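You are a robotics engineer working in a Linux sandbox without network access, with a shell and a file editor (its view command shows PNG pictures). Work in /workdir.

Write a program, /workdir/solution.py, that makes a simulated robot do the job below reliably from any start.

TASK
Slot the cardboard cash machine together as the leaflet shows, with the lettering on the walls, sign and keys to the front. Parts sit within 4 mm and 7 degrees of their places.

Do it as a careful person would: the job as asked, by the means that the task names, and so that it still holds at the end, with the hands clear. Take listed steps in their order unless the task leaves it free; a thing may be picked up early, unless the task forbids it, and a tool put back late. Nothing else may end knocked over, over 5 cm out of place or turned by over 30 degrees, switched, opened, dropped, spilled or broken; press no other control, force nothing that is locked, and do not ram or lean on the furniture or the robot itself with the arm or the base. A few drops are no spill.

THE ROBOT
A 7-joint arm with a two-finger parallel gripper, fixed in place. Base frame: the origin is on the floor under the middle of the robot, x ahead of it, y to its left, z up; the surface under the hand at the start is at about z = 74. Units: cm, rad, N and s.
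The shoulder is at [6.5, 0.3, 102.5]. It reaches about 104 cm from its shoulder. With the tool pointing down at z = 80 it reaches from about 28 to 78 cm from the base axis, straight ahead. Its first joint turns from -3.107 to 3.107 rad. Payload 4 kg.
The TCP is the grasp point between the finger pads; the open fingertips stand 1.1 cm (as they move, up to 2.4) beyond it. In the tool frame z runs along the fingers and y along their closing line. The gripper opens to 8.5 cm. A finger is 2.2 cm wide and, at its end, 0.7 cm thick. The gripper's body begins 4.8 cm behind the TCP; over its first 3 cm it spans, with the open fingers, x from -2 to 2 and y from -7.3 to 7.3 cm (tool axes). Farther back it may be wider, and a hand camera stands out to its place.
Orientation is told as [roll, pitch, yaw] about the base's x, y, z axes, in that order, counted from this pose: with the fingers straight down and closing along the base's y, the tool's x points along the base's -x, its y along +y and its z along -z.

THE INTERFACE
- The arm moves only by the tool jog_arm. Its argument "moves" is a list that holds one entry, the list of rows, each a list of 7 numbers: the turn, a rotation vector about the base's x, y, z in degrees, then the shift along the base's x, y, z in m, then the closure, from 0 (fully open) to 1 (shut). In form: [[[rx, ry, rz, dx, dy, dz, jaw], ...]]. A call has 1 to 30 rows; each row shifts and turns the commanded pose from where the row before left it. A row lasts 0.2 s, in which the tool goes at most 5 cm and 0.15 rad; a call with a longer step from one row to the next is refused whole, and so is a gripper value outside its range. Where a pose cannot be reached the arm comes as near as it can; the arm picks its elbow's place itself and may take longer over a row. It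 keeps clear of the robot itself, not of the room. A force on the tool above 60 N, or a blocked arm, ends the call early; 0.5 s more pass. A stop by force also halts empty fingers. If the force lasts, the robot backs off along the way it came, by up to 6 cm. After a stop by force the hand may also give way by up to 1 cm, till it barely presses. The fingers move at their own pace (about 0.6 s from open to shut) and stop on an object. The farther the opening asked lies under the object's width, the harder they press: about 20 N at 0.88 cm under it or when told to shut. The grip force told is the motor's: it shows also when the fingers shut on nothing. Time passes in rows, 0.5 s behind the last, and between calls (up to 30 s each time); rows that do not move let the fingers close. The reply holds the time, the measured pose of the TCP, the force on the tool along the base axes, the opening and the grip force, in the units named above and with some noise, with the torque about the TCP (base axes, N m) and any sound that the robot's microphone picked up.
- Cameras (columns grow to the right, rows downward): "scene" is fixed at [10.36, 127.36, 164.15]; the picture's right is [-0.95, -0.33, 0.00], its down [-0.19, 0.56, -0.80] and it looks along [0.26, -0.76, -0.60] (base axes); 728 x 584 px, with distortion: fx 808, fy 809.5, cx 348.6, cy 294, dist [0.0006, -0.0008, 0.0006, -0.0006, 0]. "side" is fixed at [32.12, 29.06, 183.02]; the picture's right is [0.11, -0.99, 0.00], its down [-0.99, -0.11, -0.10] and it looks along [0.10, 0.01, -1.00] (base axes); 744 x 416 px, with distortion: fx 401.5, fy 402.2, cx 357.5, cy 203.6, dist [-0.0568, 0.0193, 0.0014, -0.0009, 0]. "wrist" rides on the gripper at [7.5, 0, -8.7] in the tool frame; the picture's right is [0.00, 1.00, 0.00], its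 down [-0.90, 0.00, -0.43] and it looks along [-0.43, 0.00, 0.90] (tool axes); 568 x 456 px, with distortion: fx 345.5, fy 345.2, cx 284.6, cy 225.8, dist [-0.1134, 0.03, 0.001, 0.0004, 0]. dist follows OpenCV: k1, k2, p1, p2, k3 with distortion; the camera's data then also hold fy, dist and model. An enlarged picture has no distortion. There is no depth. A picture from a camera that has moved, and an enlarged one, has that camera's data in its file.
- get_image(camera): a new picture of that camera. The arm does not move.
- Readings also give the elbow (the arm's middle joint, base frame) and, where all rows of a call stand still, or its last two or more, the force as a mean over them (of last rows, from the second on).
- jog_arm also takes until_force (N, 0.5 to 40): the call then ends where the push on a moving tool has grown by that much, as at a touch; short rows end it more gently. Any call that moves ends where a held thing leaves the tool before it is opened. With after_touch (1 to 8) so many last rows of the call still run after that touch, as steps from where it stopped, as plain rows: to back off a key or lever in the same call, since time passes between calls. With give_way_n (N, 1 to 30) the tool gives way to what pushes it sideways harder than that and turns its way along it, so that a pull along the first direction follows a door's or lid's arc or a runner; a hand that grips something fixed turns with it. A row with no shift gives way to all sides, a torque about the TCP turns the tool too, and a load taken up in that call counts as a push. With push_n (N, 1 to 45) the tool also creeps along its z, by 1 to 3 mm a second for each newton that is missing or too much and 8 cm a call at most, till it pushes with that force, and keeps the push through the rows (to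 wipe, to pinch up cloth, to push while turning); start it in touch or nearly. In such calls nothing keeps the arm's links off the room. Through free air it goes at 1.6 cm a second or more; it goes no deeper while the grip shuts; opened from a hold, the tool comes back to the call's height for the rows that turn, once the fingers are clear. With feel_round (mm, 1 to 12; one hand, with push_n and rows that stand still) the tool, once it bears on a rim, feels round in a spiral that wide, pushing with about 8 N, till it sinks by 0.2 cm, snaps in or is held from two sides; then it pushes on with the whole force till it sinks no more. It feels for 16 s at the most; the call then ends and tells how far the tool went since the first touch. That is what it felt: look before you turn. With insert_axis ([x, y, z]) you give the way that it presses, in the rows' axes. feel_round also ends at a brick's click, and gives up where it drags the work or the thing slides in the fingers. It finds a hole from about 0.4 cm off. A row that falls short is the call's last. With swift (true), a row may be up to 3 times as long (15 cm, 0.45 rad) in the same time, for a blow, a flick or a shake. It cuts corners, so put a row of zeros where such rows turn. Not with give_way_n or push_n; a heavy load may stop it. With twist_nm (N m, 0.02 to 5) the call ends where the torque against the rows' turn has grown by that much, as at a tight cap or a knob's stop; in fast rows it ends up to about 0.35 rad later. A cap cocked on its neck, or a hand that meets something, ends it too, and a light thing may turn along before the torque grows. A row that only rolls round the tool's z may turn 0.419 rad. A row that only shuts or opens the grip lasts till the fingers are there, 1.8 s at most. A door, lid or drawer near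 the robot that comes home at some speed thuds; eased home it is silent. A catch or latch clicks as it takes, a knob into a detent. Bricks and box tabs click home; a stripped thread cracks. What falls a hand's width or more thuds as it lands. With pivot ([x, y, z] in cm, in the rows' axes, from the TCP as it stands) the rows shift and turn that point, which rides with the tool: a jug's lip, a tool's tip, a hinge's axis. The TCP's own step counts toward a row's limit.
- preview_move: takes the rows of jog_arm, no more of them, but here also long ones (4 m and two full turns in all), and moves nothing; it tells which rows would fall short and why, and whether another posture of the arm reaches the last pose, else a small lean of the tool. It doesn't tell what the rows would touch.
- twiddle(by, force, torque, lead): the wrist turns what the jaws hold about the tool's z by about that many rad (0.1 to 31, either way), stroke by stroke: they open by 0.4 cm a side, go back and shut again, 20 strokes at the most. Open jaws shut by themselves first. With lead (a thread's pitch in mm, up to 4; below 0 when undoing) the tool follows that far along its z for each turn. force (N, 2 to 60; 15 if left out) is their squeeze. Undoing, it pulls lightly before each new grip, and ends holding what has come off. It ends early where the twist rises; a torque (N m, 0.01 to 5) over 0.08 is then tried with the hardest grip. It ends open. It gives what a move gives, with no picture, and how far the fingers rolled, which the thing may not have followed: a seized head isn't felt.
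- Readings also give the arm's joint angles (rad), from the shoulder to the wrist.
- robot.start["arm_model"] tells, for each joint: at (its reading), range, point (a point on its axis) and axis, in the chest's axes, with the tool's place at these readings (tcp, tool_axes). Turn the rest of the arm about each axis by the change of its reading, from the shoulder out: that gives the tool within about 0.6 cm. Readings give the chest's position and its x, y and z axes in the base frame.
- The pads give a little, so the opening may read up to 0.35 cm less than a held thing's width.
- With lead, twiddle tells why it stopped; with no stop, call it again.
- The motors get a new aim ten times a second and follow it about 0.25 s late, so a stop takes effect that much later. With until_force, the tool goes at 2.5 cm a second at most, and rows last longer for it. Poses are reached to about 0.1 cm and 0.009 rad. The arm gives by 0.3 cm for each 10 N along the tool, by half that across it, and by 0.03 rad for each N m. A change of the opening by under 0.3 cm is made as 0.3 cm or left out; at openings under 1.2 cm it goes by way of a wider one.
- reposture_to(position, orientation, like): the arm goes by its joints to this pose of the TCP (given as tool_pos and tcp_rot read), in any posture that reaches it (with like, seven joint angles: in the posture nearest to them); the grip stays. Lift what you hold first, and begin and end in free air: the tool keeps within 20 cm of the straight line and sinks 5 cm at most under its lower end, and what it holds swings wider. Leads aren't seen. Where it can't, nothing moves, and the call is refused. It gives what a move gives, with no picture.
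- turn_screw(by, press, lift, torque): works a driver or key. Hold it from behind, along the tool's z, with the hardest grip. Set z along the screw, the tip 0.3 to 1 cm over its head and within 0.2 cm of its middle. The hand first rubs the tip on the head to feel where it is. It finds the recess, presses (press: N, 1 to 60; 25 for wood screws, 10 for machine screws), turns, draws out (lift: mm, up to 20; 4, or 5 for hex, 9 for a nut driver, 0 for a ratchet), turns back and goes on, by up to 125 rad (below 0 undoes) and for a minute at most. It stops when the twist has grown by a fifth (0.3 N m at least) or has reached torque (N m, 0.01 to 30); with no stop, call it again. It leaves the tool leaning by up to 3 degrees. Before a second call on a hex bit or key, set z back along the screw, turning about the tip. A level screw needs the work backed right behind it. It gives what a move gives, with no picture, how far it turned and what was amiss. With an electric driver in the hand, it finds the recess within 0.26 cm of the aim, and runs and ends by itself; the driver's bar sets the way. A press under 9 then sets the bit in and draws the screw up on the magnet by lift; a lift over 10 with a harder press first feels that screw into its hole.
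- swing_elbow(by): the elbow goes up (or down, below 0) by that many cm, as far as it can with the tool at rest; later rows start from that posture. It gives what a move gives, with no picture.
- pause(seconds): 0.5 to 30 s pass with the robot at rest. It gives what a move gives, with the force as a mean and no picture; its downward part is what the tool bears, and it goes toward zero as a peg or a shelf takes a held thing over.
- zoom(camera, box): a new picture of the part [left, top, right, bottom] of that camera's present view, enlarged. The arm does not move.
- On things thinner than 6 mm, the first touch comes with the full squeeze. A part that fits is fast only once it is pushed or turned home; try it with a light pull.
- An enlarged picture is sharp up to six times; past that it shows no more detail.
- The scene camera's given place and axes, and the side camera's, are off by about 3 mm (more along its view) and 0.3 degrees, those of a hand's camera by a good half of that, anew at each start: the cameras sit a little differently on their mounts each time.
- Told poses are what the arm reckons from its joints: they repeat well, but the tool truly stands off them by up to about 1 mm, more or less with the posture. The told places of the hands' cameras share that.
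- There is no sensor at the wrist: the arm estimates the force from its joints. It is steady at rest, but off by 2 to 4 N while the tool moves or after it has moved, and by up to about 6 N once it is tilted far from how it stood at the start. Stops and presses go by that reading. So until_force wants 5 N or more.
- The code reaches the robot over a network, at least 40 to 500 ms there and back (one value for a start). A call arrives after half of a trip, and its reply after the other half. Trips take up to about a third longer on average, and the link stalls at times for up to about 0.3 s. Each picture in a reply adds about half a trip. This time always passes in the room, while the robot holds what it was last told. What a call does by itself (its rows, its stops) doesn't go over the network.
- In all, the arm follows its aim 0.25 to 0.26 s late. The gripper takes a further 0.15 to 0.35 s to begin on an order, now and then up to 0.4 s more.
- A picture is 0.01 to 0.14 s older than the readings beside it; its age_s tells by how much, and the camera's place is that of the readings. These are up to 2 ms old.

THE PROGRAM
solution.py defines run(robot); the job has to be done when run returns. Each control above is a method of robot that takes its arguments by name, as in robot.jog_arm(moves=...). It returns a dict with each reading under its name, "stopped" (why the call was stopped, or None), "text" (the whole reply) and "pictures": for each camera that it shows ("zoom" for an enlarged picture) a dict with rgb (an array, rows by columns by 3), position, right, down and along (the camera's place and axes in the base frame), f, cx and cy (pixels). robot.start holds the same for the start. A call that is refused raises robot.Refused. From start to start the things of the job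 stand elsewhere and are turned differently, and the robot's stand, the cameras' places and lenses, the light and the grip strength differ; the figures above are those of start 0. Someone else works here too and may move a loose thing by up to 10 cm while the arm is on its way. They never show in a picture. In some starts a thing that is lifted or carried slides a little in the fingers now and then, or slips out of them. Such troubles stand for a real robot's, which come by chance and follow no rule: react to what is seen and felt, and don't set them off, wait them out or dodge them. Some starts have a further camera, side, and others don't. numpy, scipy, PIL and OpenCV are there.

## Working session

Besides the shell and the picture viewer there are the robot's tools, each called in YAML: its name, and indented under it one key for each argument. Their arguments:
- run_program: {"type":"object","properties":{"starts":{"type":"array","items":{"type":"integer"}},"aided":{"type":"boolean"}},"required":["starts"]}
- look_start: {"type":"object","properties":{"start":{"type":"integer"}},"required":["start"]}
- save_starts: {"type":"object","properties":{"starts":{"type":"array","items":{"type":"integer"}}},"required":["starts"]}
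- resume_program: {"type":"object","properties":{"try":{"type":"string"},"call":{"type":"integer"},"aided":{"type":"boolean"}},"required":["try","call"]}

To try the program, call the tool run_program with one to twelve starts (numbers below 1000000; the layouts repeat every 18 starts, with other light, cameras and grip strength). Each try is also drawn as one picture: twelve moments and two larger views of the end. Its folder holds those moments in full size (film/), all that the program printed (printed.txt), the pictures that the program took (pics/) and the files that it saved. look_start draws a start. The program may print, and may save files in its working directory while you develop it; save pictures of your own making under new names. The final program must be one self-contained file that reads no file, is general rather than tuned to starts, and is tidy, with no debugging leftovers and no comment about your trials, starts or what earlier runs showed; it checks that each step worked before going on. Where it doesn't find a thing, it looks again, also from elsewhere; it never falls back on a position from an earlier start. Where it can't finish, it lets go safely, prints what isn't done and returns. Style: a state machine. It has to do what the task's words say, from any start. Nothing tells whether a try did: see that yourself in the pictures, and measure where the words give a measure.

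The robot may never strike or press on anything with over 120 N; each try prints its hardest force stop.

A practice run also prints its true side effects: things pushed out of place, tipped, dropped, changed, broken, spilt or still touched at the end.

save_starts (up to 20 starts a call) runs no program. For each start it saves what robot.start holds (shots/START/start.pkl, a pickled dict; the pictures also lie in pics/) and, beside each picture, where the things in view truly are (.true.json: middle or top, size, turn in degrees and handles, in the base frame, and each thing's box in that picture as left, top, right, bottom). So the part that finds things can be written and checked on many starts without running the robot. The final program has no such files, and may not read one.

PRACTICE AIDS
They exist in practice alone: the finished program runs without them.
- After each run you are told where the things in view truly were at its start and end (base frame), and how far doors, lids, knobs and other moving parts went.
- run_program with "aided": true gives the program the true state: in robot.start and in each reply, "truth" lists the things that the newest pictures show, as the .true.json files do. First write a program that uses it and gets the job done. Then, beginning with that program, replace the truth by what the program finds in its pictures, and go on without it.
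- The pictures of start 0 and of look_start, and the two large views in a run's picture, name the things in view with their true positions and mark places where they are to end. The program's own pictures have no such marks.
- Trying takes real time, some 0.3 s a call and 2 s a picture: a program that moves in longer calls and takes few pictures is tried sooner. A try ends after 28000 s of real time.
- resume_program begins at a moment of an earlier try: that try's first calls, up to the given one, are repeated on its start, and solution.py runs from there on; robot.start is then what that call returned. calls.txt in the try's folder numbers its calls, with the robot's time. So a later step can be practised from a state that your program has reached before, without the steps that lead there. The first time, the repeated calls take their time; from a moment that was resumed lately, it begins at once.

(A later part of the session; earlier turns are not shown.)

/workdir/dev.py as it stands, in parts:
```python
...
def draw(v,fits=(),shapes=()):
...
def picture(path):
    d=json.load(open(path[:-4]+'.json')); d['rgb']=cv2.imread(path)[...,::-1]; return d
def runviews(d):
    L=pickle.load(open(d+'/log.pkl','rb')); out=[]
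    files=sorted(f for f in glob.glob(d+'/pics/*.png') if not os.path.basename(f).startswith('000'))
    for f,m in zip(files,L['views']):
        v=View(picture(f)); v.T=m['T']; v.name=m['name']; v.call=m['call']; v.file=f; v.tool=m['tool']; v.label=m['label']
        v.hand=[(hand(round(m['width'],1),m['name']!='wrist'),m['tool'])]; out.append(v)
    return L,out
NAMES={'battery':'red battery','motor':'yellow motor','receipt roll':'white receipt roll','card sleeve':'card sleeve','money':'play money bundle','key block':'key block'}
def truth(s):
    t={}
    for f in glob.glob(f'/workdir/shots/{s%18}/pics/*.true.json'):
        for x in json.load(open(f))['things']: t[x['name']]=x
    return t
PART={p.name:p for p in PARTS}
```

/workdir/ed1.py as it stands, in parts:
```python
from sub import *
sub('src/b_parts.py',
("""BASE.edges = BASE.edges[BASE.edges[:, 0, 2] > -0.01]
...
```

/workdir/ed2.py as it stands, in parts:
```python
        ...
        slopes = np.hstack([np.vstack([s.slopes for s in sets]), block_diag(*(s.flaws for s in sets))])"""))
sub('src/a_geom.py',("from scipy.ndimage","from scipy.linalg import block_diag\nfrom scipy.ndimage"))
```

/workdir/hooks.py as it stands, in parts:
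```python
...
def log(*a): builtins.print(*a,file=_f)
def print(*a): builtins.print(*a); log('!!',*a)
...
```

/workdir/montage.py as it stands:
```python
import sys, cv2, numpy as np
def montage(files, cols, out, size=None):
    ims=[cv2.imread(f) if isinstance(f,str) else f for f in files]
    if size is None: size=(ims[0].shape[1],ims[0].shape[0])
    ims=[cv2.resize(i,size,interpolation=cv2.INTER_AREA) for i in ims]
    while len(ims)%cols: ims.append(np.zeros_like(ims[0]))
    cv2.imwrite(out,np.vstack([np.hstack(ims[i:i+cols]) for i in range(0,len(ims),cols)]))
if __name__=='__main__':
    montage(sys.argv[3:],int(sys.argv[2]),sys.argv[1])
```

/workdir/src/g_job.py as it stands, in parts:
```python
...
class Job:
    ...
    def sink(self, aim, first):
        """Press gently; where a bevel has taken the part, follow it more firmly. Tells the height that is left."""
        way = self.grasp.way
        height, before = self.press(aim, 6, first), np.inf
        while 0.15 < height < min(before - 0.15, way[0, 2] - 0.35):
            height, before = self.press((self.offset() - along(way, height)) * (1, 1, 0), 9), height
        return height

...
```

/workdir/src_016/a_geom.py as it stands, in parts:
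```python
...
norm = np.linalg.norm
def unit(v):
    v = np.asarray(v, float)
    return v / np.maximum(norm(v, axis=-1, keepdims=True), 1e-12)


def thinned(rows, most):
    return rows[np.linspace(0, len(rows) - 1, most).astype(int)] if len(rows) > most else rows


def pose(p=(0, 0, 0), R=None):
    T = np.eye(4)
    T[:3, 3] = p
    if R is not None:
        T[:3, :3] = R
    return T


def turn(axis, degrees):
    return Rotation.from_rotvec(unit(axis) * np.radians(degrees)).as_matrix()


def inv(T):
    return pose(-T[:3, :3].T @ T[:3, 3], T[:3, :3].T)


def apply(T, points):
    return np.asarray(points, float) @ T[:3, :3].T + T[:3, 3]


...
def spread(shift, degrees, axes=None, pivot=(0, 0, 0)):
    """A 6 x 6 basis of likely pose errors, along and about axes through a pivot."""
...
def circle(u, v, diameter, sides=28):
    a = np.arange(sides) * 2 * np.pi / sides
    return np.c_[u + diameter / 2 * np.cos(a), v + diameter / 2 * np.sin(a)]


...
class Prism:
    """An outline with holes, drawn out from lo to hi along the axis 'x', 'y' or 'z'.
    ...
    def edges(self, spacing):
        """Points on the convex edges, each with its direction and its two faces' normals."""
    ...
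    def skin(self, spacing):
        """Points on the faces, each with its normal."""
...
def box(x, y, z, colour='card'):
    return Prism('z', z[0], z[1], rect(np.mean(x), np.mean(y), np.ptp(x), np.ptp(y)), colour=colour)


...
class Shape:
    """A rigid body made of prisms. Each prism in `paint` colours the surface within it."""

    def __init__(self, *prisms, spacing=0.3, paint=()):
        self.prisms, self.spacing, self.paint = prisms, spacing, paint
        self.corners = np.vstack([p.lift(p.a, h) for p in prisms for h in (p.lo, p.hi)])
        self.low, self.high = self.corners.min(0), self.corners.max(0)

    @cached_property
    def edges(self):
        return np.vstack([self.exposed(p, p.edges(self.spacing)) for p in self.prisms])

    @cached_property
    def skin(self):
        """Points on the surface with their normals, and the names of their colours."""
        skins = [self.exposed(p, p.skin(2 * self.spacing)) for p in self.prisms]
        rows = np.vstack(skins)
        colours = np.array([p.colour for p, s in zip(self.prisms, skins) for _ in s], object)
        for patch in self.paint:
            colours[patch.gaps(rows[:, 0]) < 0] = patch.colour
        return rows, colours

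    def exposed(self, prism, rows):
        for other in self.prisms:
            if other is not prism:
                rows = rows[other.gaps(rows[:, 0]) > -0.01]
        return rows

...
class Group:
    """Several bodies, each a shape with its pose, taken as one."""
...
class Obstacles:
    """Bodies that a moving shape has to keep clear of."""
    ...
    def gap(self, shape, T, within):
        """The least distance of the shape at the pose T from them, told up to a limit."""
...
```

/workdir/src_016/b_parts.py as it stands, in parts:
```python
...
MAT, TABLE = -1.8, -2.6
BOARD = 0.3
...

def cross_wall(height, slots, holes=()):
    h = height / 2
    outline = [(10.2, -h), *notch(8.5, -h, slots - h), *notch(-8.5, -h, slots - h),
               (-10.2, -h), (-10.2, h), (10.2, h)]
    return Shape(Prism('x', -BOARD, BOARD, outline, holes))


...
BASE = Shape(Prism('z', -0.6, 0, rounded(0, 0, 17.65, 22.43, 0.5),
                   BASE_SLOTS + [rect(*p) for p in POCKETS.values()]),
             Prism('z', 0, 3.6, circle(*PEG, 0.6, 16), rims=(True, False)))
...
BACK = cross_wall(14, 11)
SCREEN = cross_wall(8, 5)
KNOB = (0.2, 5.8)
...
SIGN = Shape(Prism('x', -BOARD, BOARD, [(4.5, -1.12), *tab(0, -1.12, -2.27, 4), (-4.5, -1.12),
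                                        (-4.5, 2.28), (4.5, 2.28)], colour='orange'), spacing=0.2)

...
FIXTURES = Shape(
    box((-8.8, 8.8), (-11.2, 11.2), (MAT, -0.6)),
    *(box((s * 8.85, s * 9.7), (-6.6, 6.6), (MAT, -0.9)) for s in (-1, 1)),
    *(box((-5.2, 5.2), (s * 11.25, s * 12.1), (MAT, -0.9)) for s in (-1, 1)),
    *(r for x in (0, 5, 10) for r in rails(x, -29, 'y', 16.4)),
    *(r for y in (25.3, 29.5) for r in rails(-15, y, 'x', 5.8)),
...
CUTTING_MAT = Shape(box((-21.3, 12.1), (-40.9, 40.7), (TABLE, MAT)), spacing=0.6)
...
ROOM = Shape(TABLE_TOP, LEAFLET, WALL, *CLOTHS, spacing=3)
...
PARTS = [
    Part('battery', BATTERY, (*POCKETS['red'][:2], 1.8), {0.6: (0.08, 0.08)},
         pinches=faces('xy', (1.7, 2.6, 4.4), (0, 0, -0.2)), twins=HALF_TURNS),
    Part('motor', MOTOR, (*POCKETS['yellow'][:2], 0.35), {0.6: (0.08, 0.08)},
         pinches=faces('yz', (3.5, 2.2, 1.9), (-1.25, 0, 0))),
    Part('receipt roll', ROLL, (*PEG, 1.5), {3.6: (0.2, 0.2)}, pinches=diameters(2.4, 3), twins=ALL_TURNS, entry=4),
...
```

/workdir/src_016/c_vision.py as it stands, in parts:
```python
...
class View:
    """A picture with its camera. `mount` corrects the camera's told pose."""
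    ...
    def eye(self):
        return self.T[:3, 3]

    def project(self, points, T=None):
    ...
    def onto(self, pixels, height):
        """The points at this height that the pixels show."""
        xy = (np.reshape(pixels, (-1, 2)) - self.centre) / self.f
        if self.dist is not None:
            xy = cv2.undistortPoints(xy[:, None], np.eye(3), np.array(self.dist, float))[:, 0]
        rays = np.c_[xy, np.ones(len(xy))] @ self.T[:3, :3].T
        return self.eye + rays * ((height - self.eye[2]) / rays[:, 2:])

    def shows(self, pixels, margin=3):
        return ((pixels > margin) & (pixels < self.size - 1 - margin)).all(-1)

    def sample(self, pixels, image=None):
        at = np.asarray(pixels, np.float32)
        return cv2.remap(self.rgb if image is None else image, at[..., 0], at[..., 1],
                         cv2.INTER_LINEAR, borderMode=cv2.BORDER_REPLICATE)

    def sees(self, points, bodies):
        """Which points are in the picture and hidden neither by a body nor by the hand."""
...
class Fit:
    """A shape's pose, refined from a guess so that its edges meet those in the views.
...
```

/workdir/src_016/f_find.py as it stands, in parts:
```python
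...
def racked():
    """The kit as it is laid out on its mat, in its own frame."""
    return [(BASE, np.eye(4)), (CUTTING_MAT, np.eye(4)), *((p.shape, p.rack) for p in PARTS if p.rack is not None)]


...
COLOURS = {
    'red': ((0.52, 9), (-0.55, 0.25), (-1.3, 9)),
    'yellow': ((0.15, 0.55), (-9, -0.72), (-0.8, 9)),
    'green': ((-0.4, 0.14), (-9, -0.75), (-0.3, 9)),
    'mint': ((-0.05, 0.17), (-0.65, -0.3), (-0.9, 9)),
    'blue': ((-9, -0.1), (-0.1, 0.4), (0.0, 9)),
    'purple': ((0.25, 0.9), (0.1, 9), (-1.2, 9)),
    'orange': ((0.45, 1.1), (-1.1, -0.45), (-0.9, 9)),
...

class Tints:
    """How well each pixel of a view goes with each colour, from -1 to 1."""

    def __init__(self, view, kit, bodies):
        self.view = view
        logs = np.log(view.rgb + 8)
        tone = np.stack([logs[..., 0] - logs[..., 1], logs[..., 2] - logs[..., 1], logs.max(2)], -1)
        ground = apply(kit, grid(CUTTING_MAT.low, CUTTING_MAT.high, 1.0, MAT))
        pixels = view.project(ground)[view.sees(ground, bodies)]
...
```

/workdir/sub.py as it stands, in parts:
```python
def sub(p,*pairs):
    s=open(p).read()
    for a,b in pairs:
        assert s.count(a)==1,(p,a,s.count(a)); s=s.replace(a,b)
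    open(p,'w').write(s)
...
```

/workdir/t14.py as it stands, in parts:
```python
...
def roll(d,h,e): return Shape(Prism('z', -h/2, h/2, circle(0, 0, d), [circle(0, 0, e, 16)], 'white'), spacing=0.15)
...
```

View /workdir/v/o.png

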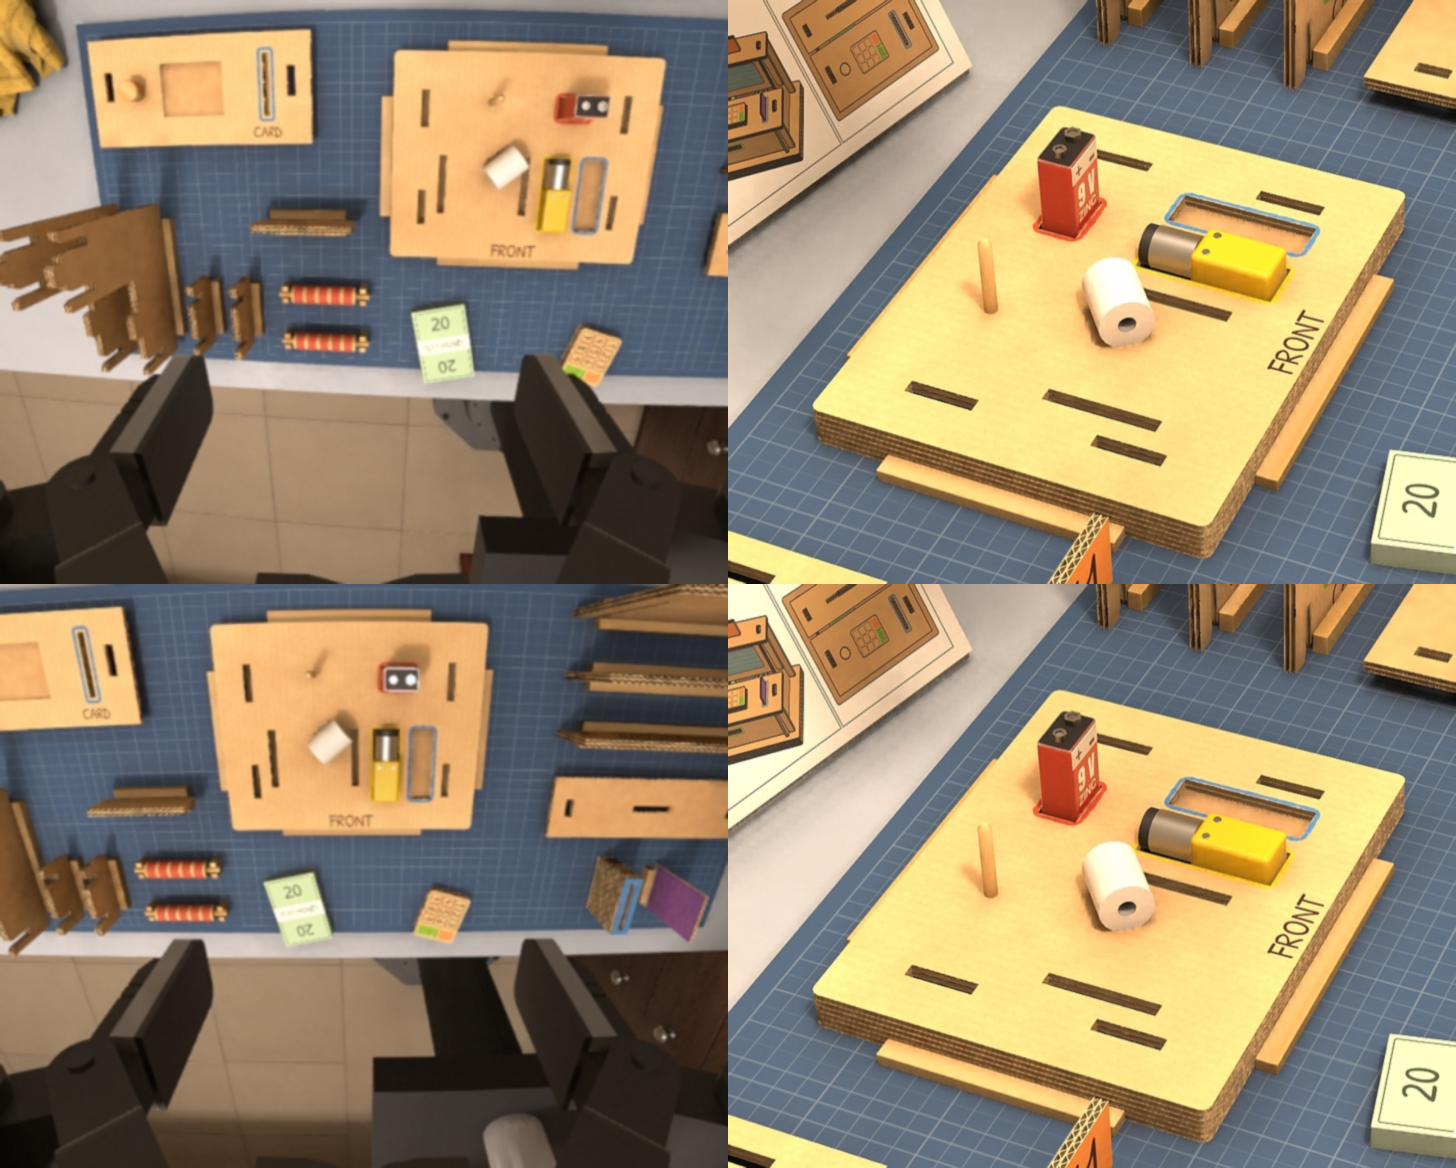

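```bash
cd /workdir && python - <<'E'
from dev import *
ims=[]
for run in ('017_start23','017_start24','017_start29'):
    L,V=runviews('runs/'+run)
    for lab in ('front wall','back wall','screen','sign'):
        ims.append(draw([v for v in V if v.label==lab+':approach'][0]))
    for lab in ('front wall','back wall','screen','sign'):
        ims.append(draw([v for v in V if v.label==lab+':align' and v.name=='scene'][0]))
montage(ims,4,'v/o.png',(400,300))
E
```

```text
(no output)
```

View /workdir/v/o.png

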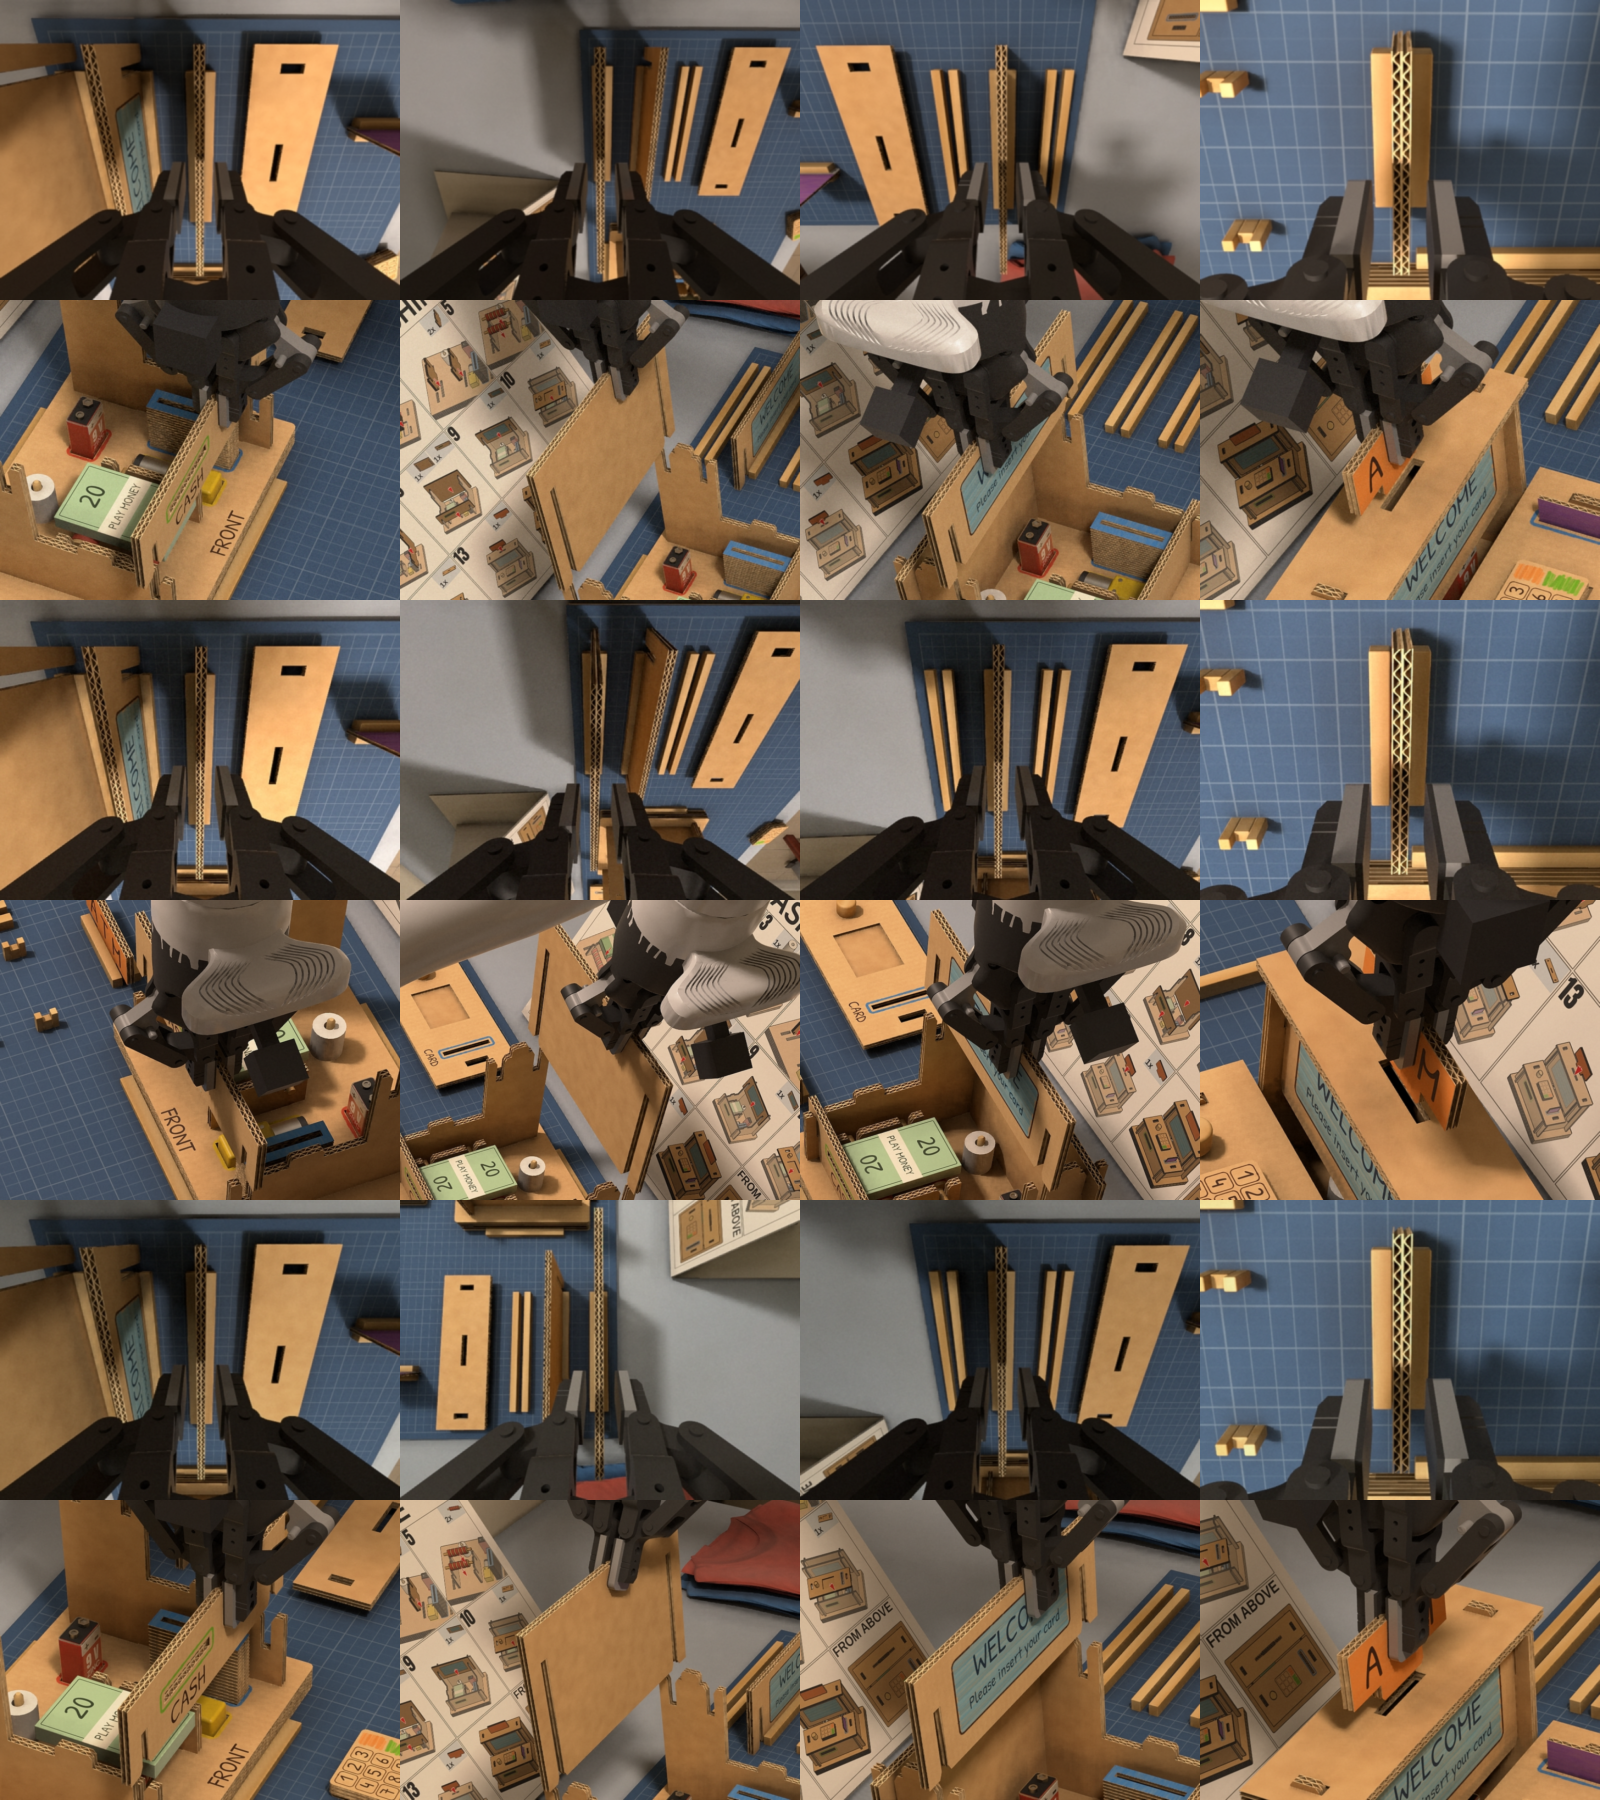

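```bash
cd /workdir && cat ortho.py | head -30; python - <<'E'
from dev import *
ims=[]
for run in ('017_start23','017_start29','017_start24'):
    L,V=runviews('runs/'+run); kit=L['kit']
    v=[v for v in V if v.label=='screen:verify' and v.name=='scene'][0]
    T=kit@PART['screen'].place
    ys,zs=np.meshgrid(np.arange(11,-11,-.04),np.arange(4.5,-4.5,-.04))
    P=apply(T,np.stack([np.full_like(ys,-.3),ys,zs],-1)); im=v.sample(v.project(P))[...,::-1].clip(0,255).astype(np.uint8).copy()
    for y in range(-10,11,2): cv2.line(im,(int((11-y)*25),0),(int((11-y)*25),8),(0,0,255),1)
    for z in range(-4,5): cv2.line(im,(0,int((4.5-z)*25)),(12,int((4.5-z)*25)),(0,0,255),1)
    ims.append(im)
    t=Tints(v,kit,[(BASE,kit),(FIXTURES,kit)]+[(p.shape,kit@p.place) for p in PARTS[:14]])
    q=(np.abs(ys)<6)&(np.abs(zs)<2); print(run,np.percentile(v.sample(v.project(P),t.tone.astype(np.float32))[q],(20,50,90),axis=0).round(2).tolist())
    for v in [v for v in V if v.label==':survey'][:3]:
        T=kit@PART['sign'].rack
        if apply(inv(T),v.eye)[0]>0: 
            ys,zs=np.meshgrid(np.arange(11,-11,-.04),np.arange(4.5,-4.5,-.04))
            P=apply(T,np.stack([np.full_like(ys,.3),ys,zs],-1)); ims.append(v.sample(v.project(P))[...,::-1].clip(0,255).astype(np.uint8)); break
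    else:
        for v in V:
            if v.name=='wrist' and unit(apply(inv(T),v.eye))[0]>0.35 and v.shows(v.project(T[:3,3]),30) and 'sign' not in v.label:
                P=apply(T,np.stack([np.full_like(ys,.3),ys,zs],-1)); ims.append(v.sample(v.project(P))[...,::-1].clip(0,255).astype(np.uint8)); break
montage(ims,2,'v/o.png')
E
```

```text
import pickle,glob,numpy as np,cv2
from lib0 import project
def load(n):
    r,n=n.split('/'); return pickle.load(open(glob.glob(f'runs/{r}*/{n}.pkl')[0],'rb'))
def ortho(pics,o,u,v,ur,vr,s=40,grid=True,proj=project):
    U,V=np.meshgrid(np.arange(ur[0],ur[1],1/s),np.arange(vr[1],vr[0],-1/s))
    P=np.array(o,float)+U[...,None]*np.array(u,float)+V[...,None]*np.array(v,float)
    out=np.zeros(U.shape+(3,),np.uint8)
    for p in pics:
        uv=proj(p,P).astype(np.float32); h,w=p['rgb'].shape[:2]
        m=(uv[...,0]>0)&(uv[...,0]<w-1)&(uv[...,1]>0)&(uv[...,1]<h-1)
        out[m]=cv2.remap(p['rgb'],uv[...,0],uv[...,1],cv2.INTER_CUBIC)[m]
    out=np.ascontiguousarray(out[...,::-1])
    if grid:
        g=out.copy()
        for a in range(int(np.ceil(ur[0])),int(ur[1])+1):
            x=int(round((a-ur[0])*s)); cv2.line(g,(x,0),(x,out.shape[0]),(255,255,0),1); cv2.putText(out,str(a),(x+2,12),0,.45,(0,255,0),1);cv2.putText(g,str(a),(x+2,12),0,.45,(0,255,0),1)
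        for a in range(int(np.ceil(vr[0])),int(vr[1])+1):
            y=int(round((vr[1]-a)*s)); cv2.line(g,(0,y),(out.shape[1],y),(255,255,0),1); cv2.putText(out,str(a),(2,y-2),0,.45,(0,255,0),1);cv2.putText(g,str(a),(2,y-2),0,.45,(0,255,0),1)
        out=cv2.addWeighted(out,.6,g,.4,0)
    return out
017_start23 [[0.03, -0.27, 0.12], [0.06, -0.25, 0.32], [0.1, -0.21, 0.38]]
017_start29 [[0.02, -0.27, 0.37], [0.05, -0.25, 0.49], [0.09, -0.2, 0.54]]
017_start24 [[0.03, -0.29, -0.17], [0.06, -0.26, 0.27], [0.34, -0.22, 0.34]]
```

View /workdir/v/o.png

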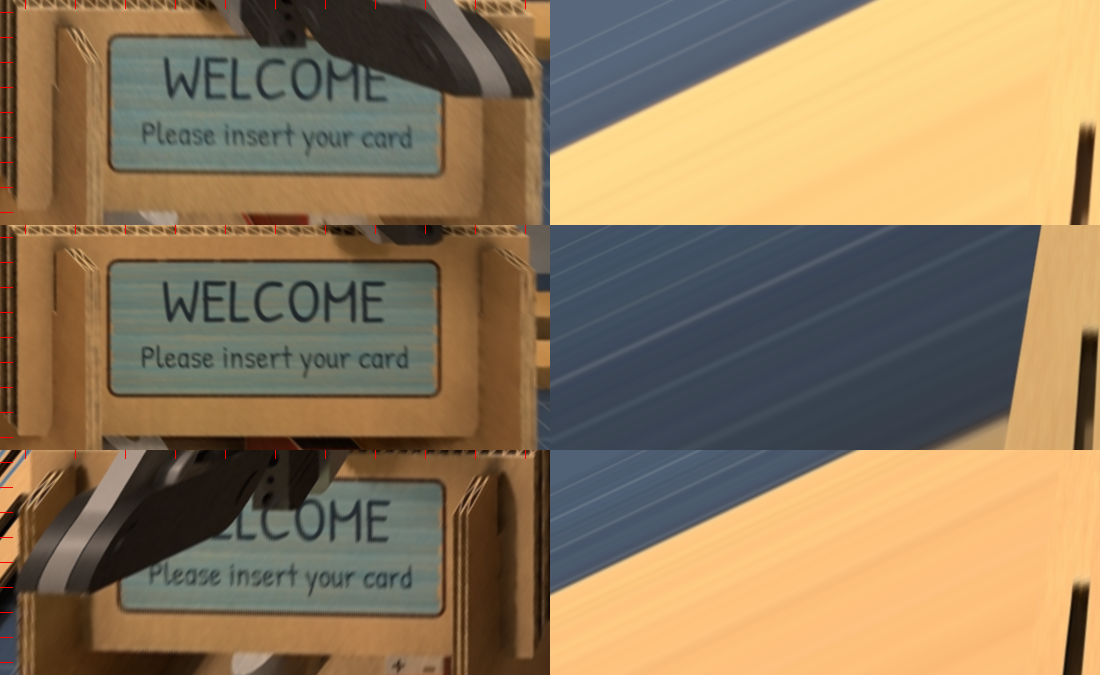

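```bash
cd /workdir && python - <<'E'
from dev import *
ims=[]
for run in sorted(glob.glob('runs/01[67]*')):
    L,V=runviews(run); kit=L['kit']; T=kit@PART['sign'].rack
    c=[(unit(apply(inv(T),v.eye))[0],i) for i,v in enumerate(V) if 'sign' not in v.label and v.shows(v.project(apply(T,SIGN.corners))).all() and apply(inv(v.T),T[:3,3])[2]>5]
    a,i=max(c); v=V[i]
    if a>.25:
        ys,zs=np.meshgrid(np.arange(6,-6,-.04),np.arange(3,-3,-.04))
        P=apply(T,np.stack([np.full_like(ys,.3),ys,zs],-1)); ims.append(v.sample(v.project(P))[...,::-1].clip(0,255).astype(np.uint8)); print(run,a,v.label)
montage(ims,4,'v/o.png')
E
```

```text
runs/016_start1 0.3082414021313384 back wall:verify
runs/016_start14 0.42680197486472377 left side wall:align
runs/016_start20 0.304499005508044 back wall:verify
runs/016_start22 0.29946910907137925 back wall:verify
runs/017_start23 0.3018579124333506 back wall:verify
runs/017_start24 0.3004046725578563 back wall:verify
runs/017_start25 0.43153951736659013 receipt roll:scan
runs/017_start27 0.30367852854468 back wall:verify
runs/017_start28 0.29346835153946743 back wall:align
runs/017_start29 0.28329151819959686 roof:align
runs/017_start34 0.28688933726403165 roof:align
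```

View /workdir/v/o.png

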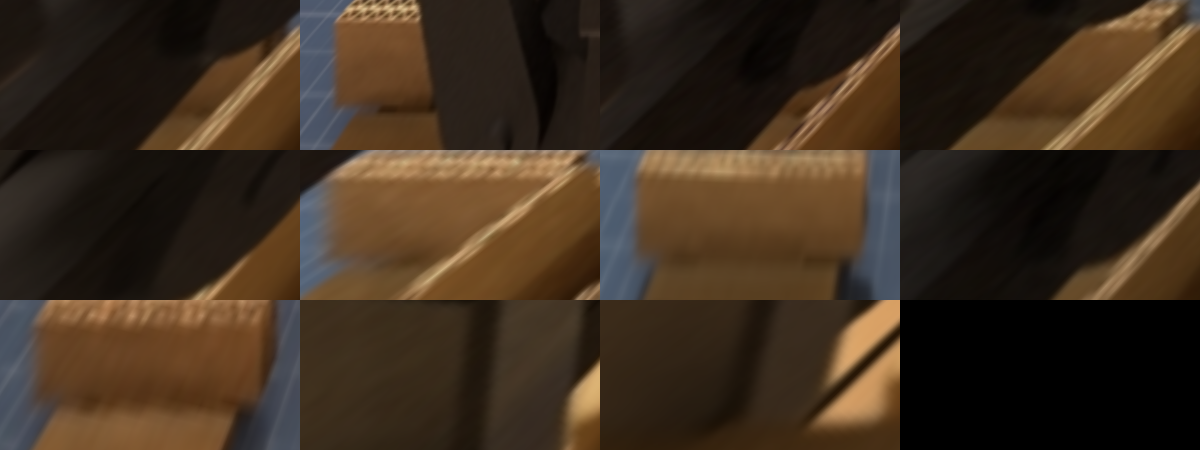

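```bash
cd /workdir && cp -r src src_017 && cat sub.py && cat t9.py && python - <<'E'
from sub import *
p='src/f_find.py'
s=open(p).read()
i=s.index("class Tints:")
new='''class Clues:
    """What a view shows of parts that are looked for: colours, and edges that no known body accounts for."""

    def __init__(self, view, kit, bodies):
        self.view, self.kit, self.bodies = view, kit, bodies
        logs = np.log(view.rgb + 8)
        tone = np.stack([logs[..., 0] - logs[..., 1], logs[..., 2] - logs[..., 1], logs.max(2)], -1)
        ground = apply(kit, grid(CUTTING_MAT.low, CUTTING_MAT.high, 1.0, MAT))
        pixels = view.project(ground)[view.sees(ground, bodies)]
        mat = view.sample(pixels[None], tone)[0] if len(pixels) else np.zeros((0, 3))
        mat = mat[mat[:, 1] - mat[:, 0] > 0.15]
        self.tone = tone - (np.median(mat, 0) if len(mat) > 10 else (-0.14, 0.17, 4.8))
        self.per_cm = view.f[0] / norm(view.onto(view.size / 2, kit[2, 3] + MAT) - view.eye)
        self.tint, self.new_tint, self.lines = map(lru_cache(None), (self.tint, self.new_tint, self.lines))

    def tint(self, colour):
        """How well each pixel goes with a colour, from -1 to 1."""
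        low, high = np.array(COLOURS[colour]).T
        fits = (np.minimum(self.tone - low, high - self.tone).min(2) / 0.04).clip(-1, 1)
        return (np.minimum(fits, self.standing_out()) if colour == 'white' else fits).astype(np.float32)

    def new_tint(self, colour):
        """The same, without what the known bodies explain. Beyond the mat, much looks like card."""
        def cover(points, value):
            cv2.fillConvexPoly(most, cv2.convexHull(self.view.project(points).clip(-9e3, 9e3).astype(np.int32)), value)

        most = np.full_like(self.tint(colour), colour != 'card')
        around = apply(self.kit, grid(CUTTING_MAT.low - 2, CUTTING_MAT.high + 2, 1.0, MAT))
        cover(around[apply(inv(self.view.T), around)[:, 2] > 5], 1)
        for shape, T in self.bodies[2:]:
            for prism in (p for p in shape.prisms if p.colour == colour):
                cover(apply(T, Shape(prism).corners), 0)
        return np.minimum(self.tint(colour), most)

    def standing_out(self):
        """How much brighter each pixel is than any long stretch of the picture that it lies in."""
        light = self.tone[..., 2].astype(np.float32)
        small = cv2.resize(light, None, fx=4 / self.per_cm, fy=4 / self.per_cm, interpolation=cv2.INTER_AREA)
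        ground = np.full_like(small, -9)
        for a in np.radians(np.arange(0, 180, 15)):
            dx, dy = round(14 * np.cos(a)), round(14 * np.sin(a))
            line = cv2.line(np.zeros((29, 29), np.uint8), (14 - dx, 14 - dy), (14 + dx, 14 + dy), 1)
            ground = np.maximum(ground, cv2.morphologyEx(small, cv2.MORPH_OPEN, line))
        return ((light - cv2.resize(ground, light.shape[::-1]) - 0.05) / 0.08).clip(-0.1, 1)

    @cached_property
    def new_edges(self):
        """The strength of unexplained edges in eight directions, at 8 pixels a centimetre."""
        scale = 8 / self.per_cm
        rgb = cv2.resize(self.view.rgb, None, fx=scale, fy=scale, interpolation=cv2.INTER_AREA)
        dx, dy = (cv2.Sobel(rgb, -1, k, 1 - k) / 4 / (rgb.mean(2, keepdims=True) + 60) for k in (1, 0))
        across = np.array([norm(dy * np.cos(a) - dx * np.sin(a), axis=2) for a in np.arange(8) * np.pi / 8])
        contrast = (across - 1.5 * np.roll(across, 4, 0) - 0.02).clip(0)
        unknown, points = np.ones(rgb.shape[:2], np.float32), Group(self.bodies[1:]).edges[:, 0]
        for pixel in self.view.project(points[self.view.sees(points, self.bodies)]) * scale:
            cv2.circle(unknown, pixel.astype(int).tolist(), 2, 0, -1)
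        return (contrast / (contrast + 0.08) * unknown).astype(np.float32)

    def lines(self, slack):
        """The new edges, widened by so many pixels."""
        disc = cv2.getStructuringElement(cv2.MORPH_ELLIPSE, (2 * slack + 1,) * 2)
        wide = np.array([cv2.GaussianBlur(cv2.dilate(e, disc), (0, 0), slack / 2) for e in self.new_edges])
        return wide - 0.5 * wide.mean(0)

    def match(self, shape, poses, tint):
        """For each pose: the share of the shape's skin that shows its colour, less the share that does not."""
        rows, colours = shape.skin
        chosen = thinned(np.flatnonzero(colours != 'any'), 160)
        (points, normals), colours = rows[chosen].transpose(1, 0, 2), colours[chosen]
        R, p = poses[:, :3, :3], poses[:, :3, 3]
        facing = (np.einsum('nij,ni->nj', R, unit(self.view.eye - p)) @ normals.T).clip(0)
        pixels = self.view.project(points @ R.transpose(0, 2, 1) + p[:, None])
        facing *= self.view.shows(pixels) * np.where(np.isin(colours, ('green', 'blue')), 3, 1)
        return sum((self.view.sample(pixels[:, colours == c], tint(c)) * facing[:, colours == c]).sum(1)
                   for c in set(colours)) * 4 / len(points)

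    def outline(self, shape, poses, slack):
        """For each pose: how well new edges run along the shape's outline."""
        p, along, n1, n2 = thinned(shape.edges, 499).transpose(1, 0, 2)
        to_eye = np.einsum('nij,ni->nj', poses[:, :3, :3], self.view.eye - poses[:, :3, 3])
        n, i = thinned(np.argwhere((to_eye @ n1.T) * (to_eye @ n2.T) < 0), 50 * len(poses)).T
        a, b = (self.view.project(np.einsum('nij,nj->ni', poses[n, :3, :3], q) + poses[n, :3, 3])
                for q in (p[i], p[i] + 0.1 * along[i]))
        lines, shown = self.lines(slack), self.view.shows(a)
        u, v = (a * shown[:, None] * 8 / self.per_cm).astype(int).clip(0, np.array(lines.shape[:0:-1]) - 1).T
        found = lines[np.rint(np.arctan2(*(b - a).T[::-1]) * 8 / np.pi).astype(int) % 8, v, u] * shown
        return np.bincount(n, found, len(poses)) / np.bincount(n, minlength=len(poses)).clip(1)


def grid(low, high, spacing, z):
    x, y = np.meshgrid(*(np.arange(low[i], high[i], spacing) for i in (0, 1)))
    return np.c_[x.ravel(), y.ravel(), np.full(x.size, z)]


ATTITUDES = [np.eye(3), turn(Y, 90), turn(X, 90), turn(Y, -90), turn(X, -90), turn(X, 180)]


class Relief:
    """The heights, in the kit's frame, on which a part can come to rest: the table, the mat and the bodies."""

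    def __init__(self, kit, bodies):
        self.heights = np.full((640, 640), TABLE, np.float32)
        for shape, T in bodies:
            if shape is not ROOM:
                points = apply(inv(kit) @ T, np.vstack([shape.edges[:, 0], shape.skin[0][:, 0]]))
                np.maximum.at(self.heights, self.cells(points), points[:, 2])
        self.heights = cv2.morphologyEx(self.heights, cv2.MORPH_CLOSE, np.ones((7, 7)))

    @staticmethod
    def cells(points):
        return tuple((4 * points[..., k] + 320).astype(int).clip(0, 639) for k in (0, 1))

    def under(self, points):
        return self.heights[self.cells(points)]

    def rest(self, shape, poses, tilts=()):
        """The poses lowered till the shape touches, and tilted by these angles where that lets it sink."""
        points = np.vstack([thinned(shape.edges[:, 0], 120), thinned(shape.skin[0][:, 0], 80)]) - shape.middle

        def lowered(R):
            arms = points @ R.transpose(0, 2, 1)
            needs = self.under(arms + poses[:, None, :3, 3]) - arms[..., 2]
            return arms, needs, needs.max(1)

        poses = poses @ pose(shape.middle)
        arms, needs, poses[:, 2, 3] = lowered(poses[:, :3, :3])
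        for angle in np.radians(tilts):
            bearing = (needs - poses[:, 2:3, 3] + angle * points.std()).clip(0)
            axes = unit(np.cross(np.einsum('nk,nki->ni', bearing, arms), Z))
            R = Rotation.from_rotvec(angle * axes).as_matrix() @ poses[:, :3, :3]
            tried = lowered(R)
            lower = tried[2] < poses[:, 2, 3]
            for old, new in zip((poses[:, :3, :3], arms, needs, poses[:, 2, 3]), (R, *tried)):
                old[lower] = new[lower]
        return poses @ pose(-shape.middle)


def spots(colour, height, clues, relief):
    """Places of the kit's frame that newly show a colour at a height above the relief, the likeliest first."""
    points = grid(CUTTING_MAT.low - 14, CUTTING_MAT.high + 14, 0.5, 0)
    points[:, 2] = relief.under(points) + height
    total, seen = np.zeros(len(points)), np.zeros(len(points))
    for c in clues:
        fits = c.new_tint(colour).clip(0)
        peak = cv2.GaussianBlur(fits, (0, 0), 0.6 * c.per_cm) - cv2.blur(fits, (int(14 * c.per_cm),) * 2)
        pixels = c.view.project(apply(c.kit, points))
        shown = c.view.shows(pixels)
        total[shown] += peak[tuple(pixels[shown].astype(int).T[::-1])]
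        seen += shown
    worth = total / (seen + 0.7)
    points, found = points[np.argsort(-worth)[:np.sum(worth > 0.06)]], []
    while len(points) and len(found) < 3:
        found.append(points[0])
        points = points[norm((points - points[0])[:, :2], axis=1) > 3]
    return found


def guesses(shape, attitude, spot, doubt, clues, relief):
    """Resting poses that best explain the clues, with the origin of the attitude within a doubt of a spot."""
    rng, kit = np.random.default_rng(0), clues[0].kit

    def scattered(poses, copies, shift, lean, twist):
        poses = np.repeat(poses, copies, 0)
        turns = rng.normal(size=(len(poses), 3)) * np.radians([lean, lean, twist])
        poses[:, :3, :3] = Rotation.from_rotvec(turns).as_matrix() @ poses[:, :3, :3]
        poses[:, :2, 3] += rng.normal(size=(len(poses), 2)) * shift
        return poses

    poses = np.array([pose(spot, turn(Z, heading)) @ attitude for heading in range(0, 360, 15)])
    fine = 25 / norm(shape.high - shape.low)
    for copies, shift, lean, twist, tilts, slack, kept in (
            (round(45 * doubt), doubt, 3, 7, (25, 15, 8, 4), 5, 40), (20, 0.6, 6, 2 * fine, (8, 4, 2), 3, 16),
            (25, 0.25, 3, fine, (3, 1.5), 2, 10), (25, 0.1, 1.5, 0.4 * fine, (1,), 1, 3)):
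        poses = relief.rest(shape, np.vstack([poses, scattered(poses, copies, shift, lean, twist)]), tilts)
        score = sum(c.match(shape, kit @ poses, c.new_tint).clip(0) + 2 * c.outline(shape, kit @ poses, slack)
                    for c in clues)
        order, best = np.argsort(-score), []
        while len(order) and len(best) < kept:
            best.append(order[0])
            order = order[norm((poses[order] - poses[order[0]]) * (4, 4, 4, 1), axis=(1, 2)) > 0.8]
        poses = poses[best]
    return list(zip(score[best], kit @ poses))


def likeness(shape, fit, clues):
    """How well a fitted shape agrees with the views, in its edges and in its colours: about 1 at best."""
    matches = sorted(c.match(shape, fit.T[None], c.tint)[0] for c in clues)
    return fit.support * np.interp(np.mean(matches[-2:]), (-0.3, 0.15, 1.5), (0, 0.9, 1.2))


def search(shape, clues, sites):
    """Poses of a shape that lies where its colours show or near one of the sites, each with its likeness."""
    kit, bodies, views = clues[0].kit, clues[0].bodies, [c.view for c in clues]
    relief, obstacles = Relief(kit, bodies), Obstacles(bodies)
    rows, colours = shape.skin
    for R in ATTITUDES:
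        on_top = colours[rows[:, 1] @ R[2] > 0.5]
        colour = next(c for c in COLOURS if c in (colours if set(on_top) == {'any'} else on_top))
        patch = rows[colours == colour, 0] @ R.T
        attitude = pose(-np.r_[patch[:, :2].mean(0), 0], R)
        height = np.percentile(patch[:, 2], 70) - (shape.corners @ R.T)[:, 2].min()
        seeds = [(spot, max(0.9, 0.5 * norm(patch[:, :2].std(0)))) for spot in spots(colour, height, clues, relief)]
        found = [g for spot, doubt in seeds + [(site, 4.5) for site in sites]
                 for g in guesses(shape, attitude, spot, doubt, clues, relief)]
        for _, T in sorted(found, key=lambda g: -g[0])[:4]:
            rough = Fit(shape, T, spread(0.25, 6), views, bodies, 120)
            fit = Fit(shape, rough.T, spread(0.1, 3), views, bodies, 120)
            if obstacles.gap(shape, fit.T, 0.1) > -0.4:
                yield likeness(shape, fit, clues) + 0.05 * (R is ATTITUDES[0]), fit.T
'''
open(p,'w').write(s[:i]+new)
sub(p,("""    'purple':""","""    'teal': ((-0.06, 0.17), (-0.36, -0.13), (-0.6, 9)),
    'purple':"""))
sub('src/a_geom.py',("""    def exposed(self, prism, rows):""","""    @cached_property
    def middle(self):
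        return self.skin[0][:, 0].mean(0)

    def exposed(self, prism, rows):"""))
sub('src/b_parts.py',("""def cross_wall(height, slots, holes=()):""","""def cross_wall(height, slots, holes=(), paint=()):"""),
("""    return Shape(Prism('x', -BOARD, BOARD, outline, holes))""","""    return Shape(Prism('x', -BOARD, BOARD, outline, holes), paint=paint)"""),
("SCREEN = cross_wall(8, 5)","SCREEN = cross_wall(8, 5, paint=[box((-1, -0.2), (-6.6, 6.6), (-2.3, 3.1), 'teal')])"),
("""(4.5, 2.28)], colour='orange'), spacing=0.2)""","""(4.5, 2.28)]),
             spacing=0.2, paint=[box((-1, -0.2), (-5, 5), (-1.1, 3), 'orange')])"""))
E
```

```text
def sub(p,*pairs):
    s=open(p).read()
    for a,b in pairs:
        assert s.count(a)==1,(p,a,s.count(a)); s=s.replace(a,b)
    open(p,'w').write(s)
def cut(p,a,b,new):
    s=open(p).read(); i=s.index(a); j=s.index(b,i+1) if b else len(s)
    open(p,'w').write(s[:i]+new+s[j:])
from dev import *
import sys
res={}
for s in map(int,sys.argv[1:]):
    L,vs=runviews(f'runs/011_start{s}'); K=L['kit']; t=truth(s)
    bodies=[(sh,K) for sh in (ROOM,CUTTING_MAT,FIXTURES,BASE)]+[(p.shape,K@p.rack) for p in PARTS if p.rack is not None]
    s0=View(picture(f'runs/011_start{s}/pics/000_scene.png'))
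    f=Fit(Group(racked()),K,spread(0.4,0.3,pivot=apply(inv(K),s0.eye)),[s0]+vs[8:],most=500)
    for v in vs[8:]: v.T=K@inv(f.T)@v.T
    use=vs[5:8]+vs[9:]
    tints=[Tints(v,K,bodies) for v in use]; fits=[]; line=f'{s}'
    for n,tn in NAMES.items():
        t0=time.time(); T=search(PART[n],tints,K,bodies); t0=time.time()-t0
        if T is None: line+=f' | {n} NONE'; continue
        fit=Fit(PART[n].shape,T,spread(0.05,1),use,bodies); sc=likeness(PART[n].shape,fit,tints)
        fits.append(fit); R=fit.T[:3,:3]; res[s,n]=inv(K)@fit.T
        tt=t.get(tn,dict(centre=(0,0,0),yaw=0,tilt=0)); m=360 if n in('motor','key block') else 180
        dy=(np.degrees(np.arctan2(R[1,0],R[0,0]))-(0 if n=='motor' else 90)-tt['yaw']+m/2)%m-m/2
        line+=f" | {n[:4]} {sc:.2f} d{norm(fit.T[:3,3]-tt['centre']):.1f} y{dy*(n!='receipt roll'):.0f} t{np.degrees(np.arccos(R[2,2]))-tt['tilt']:.0f} {t0:.0f}s"
    print(line)
    montage([draw(v,fits) for v in use],3,f'v/loose{s}.png',(568,456))
pickle.dump(res,open(f'v/loose_{sys.argv[1]}.pkl','wb'))
```

```bash
cd /workdir && cat > t31.py <<'E'
from dev import *
import sys
from multiprocessing import Pool
def one(s):
    L,vs=runviews(f'runs/011_start{s}'); K=L['kit']; t=truth(s)
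    bodies=[(sh,K) for sh in (ROOM,CUTTING_MAT,FIXTURES,BASE)]+[(p.shape,K@p.rack) for p in PARTS if p.rack is not None]
    s0=View(picture(f'runs/011_start{s}/pics/000_scene.png'))
    f=Fit(Group(racked()),K,spread(0.4,0.3,pivot=apply(inv(K),s0.eye)),[s0]+vs[8:],most=500)
    for v in vs[8:]: v.T=K@inv(f.T)@v.T
    use=vs[5:8]+vs[9:]
    clues=[Clues(v,K,bodies) for v in use]; line=f'{s}'
    for n,tn in NAMES.items():
        t0=time.time(); good=[(0,0,0,0,-1)];bad=[(0,0,0,0,-1)]
        tt=t.get(tn,dict(centre=(0,0,0),yaw=0,tilt=0)); m=360 if n in('motor','key block') else 180
        for k,(like,T) in enumerate(search(PART[n].shape,clues,[])):
            R=T[:3,:3]; d=norm(T[:3,3]-tt['centre'])
            dy=(np.degrees(np.arctan2(R[1,0],R[0,0]))-(0 if n=='motor' else 90)-tt['yaw']+m/2)%m-m/2
            dy*=n!='receipt roll' and tt['tilt']<40
            tl=np.degrees(np.arccos(R[2,2]))-tt['tilt']
            if n in('money','motor','receipt roll') and tl>90: tl=180-tl
            (good if d<.7 and abs(dy)<12 and abs(tl)<14 else bad).append((like,d,dy,tl,k))
        g,b=max(good),max(bad)
        line+=f" | {n[:4]} {g[0]:.2f}#{g[4]} d{g[1]:.1f} x{b[0]:.2f}({b[1]:.0f},{b[2]:.0f},{b[3]:.0f}) {time.time()-t0:.0f}s"
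    return line
if __name__=='__main__':
    for l in Pool(2).imap(one,map(int,sys.argv[1:])): print(l,flush=True)
E
export OMP_NUM_THREADS=1 OPENBLAS_NUM_THREADS=1; time python t31.py 0 1 2 5
```

```text
0 | batt 0.97#2 d0.2 x0.91(5,-61,84) 13s | moto 1.02#2 d0.2 x0.99(0,0,89) 13s | rece 1.07#1 d0.2 x0.61(1,-0,83) 13s | card 1.08#0 d0.1 x0.95(0,-1,180) 14s | mone 1.16#2 d0.2 x0.65(2,-0,40) 16s | key  1.01#0 d0.3 x0.96(0,179,143) 14s
1 | batt 0.95#17 d0.7 x0.99(2,0,-68) 12s | moto 0.99#2 d0.2 x0.95(0,-1,83) 13s | rece 1.01#0 d0.1 x0.70(1,-0,81) 12s | card 1.06#2 d0.1 x0.91(0,-0,179) 12s | mone 1.20#3 d0.1 x1.09(1,-0,6) 14s | key  1.15#0 d0.4 x1.00(1,180,172) 12smultiprocessing.pool.RemoteTraceback: 
"""
Traceback (most recent call last):
  File "/workdir/t31.py", line 5, in one
    L,vs=runviews(f'runs/011_start{s}'); K=L['kit']; t=truth(s)
         ~~~~~~~~^^^^^^^^^^^^^^^^^^^^^^
  File "/workdir/dev.py", line 25, in runviews
    L=pickle.load(open(d+'/log.pkl','rb')); out=[]
                  ~~~~^^^^^^^^^^^^^^^^^^^
FileNotFoundError: [Errno 2] No such file or directory: 'runs/011_start2/log.pkl'
"""

The above exception was the direct cause of the following exception:

Traceback (most recent call last):
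  File "/workdir/t31.py", line 26, in <module>
    for l in Pool(2).imap(one,map(int,sys.argv[1:])): print(l,flush=True)
             ~~~~~~~~~~~~^^^^^^^^^^^^^^^^^^^^^^^^^^^
FileNotFoundError: [Errno 2] No such file or directory: 'runs/011_start2/log.pkl'

real	1m25.529s
user	2m27.080s
sys	0m3.546s
```

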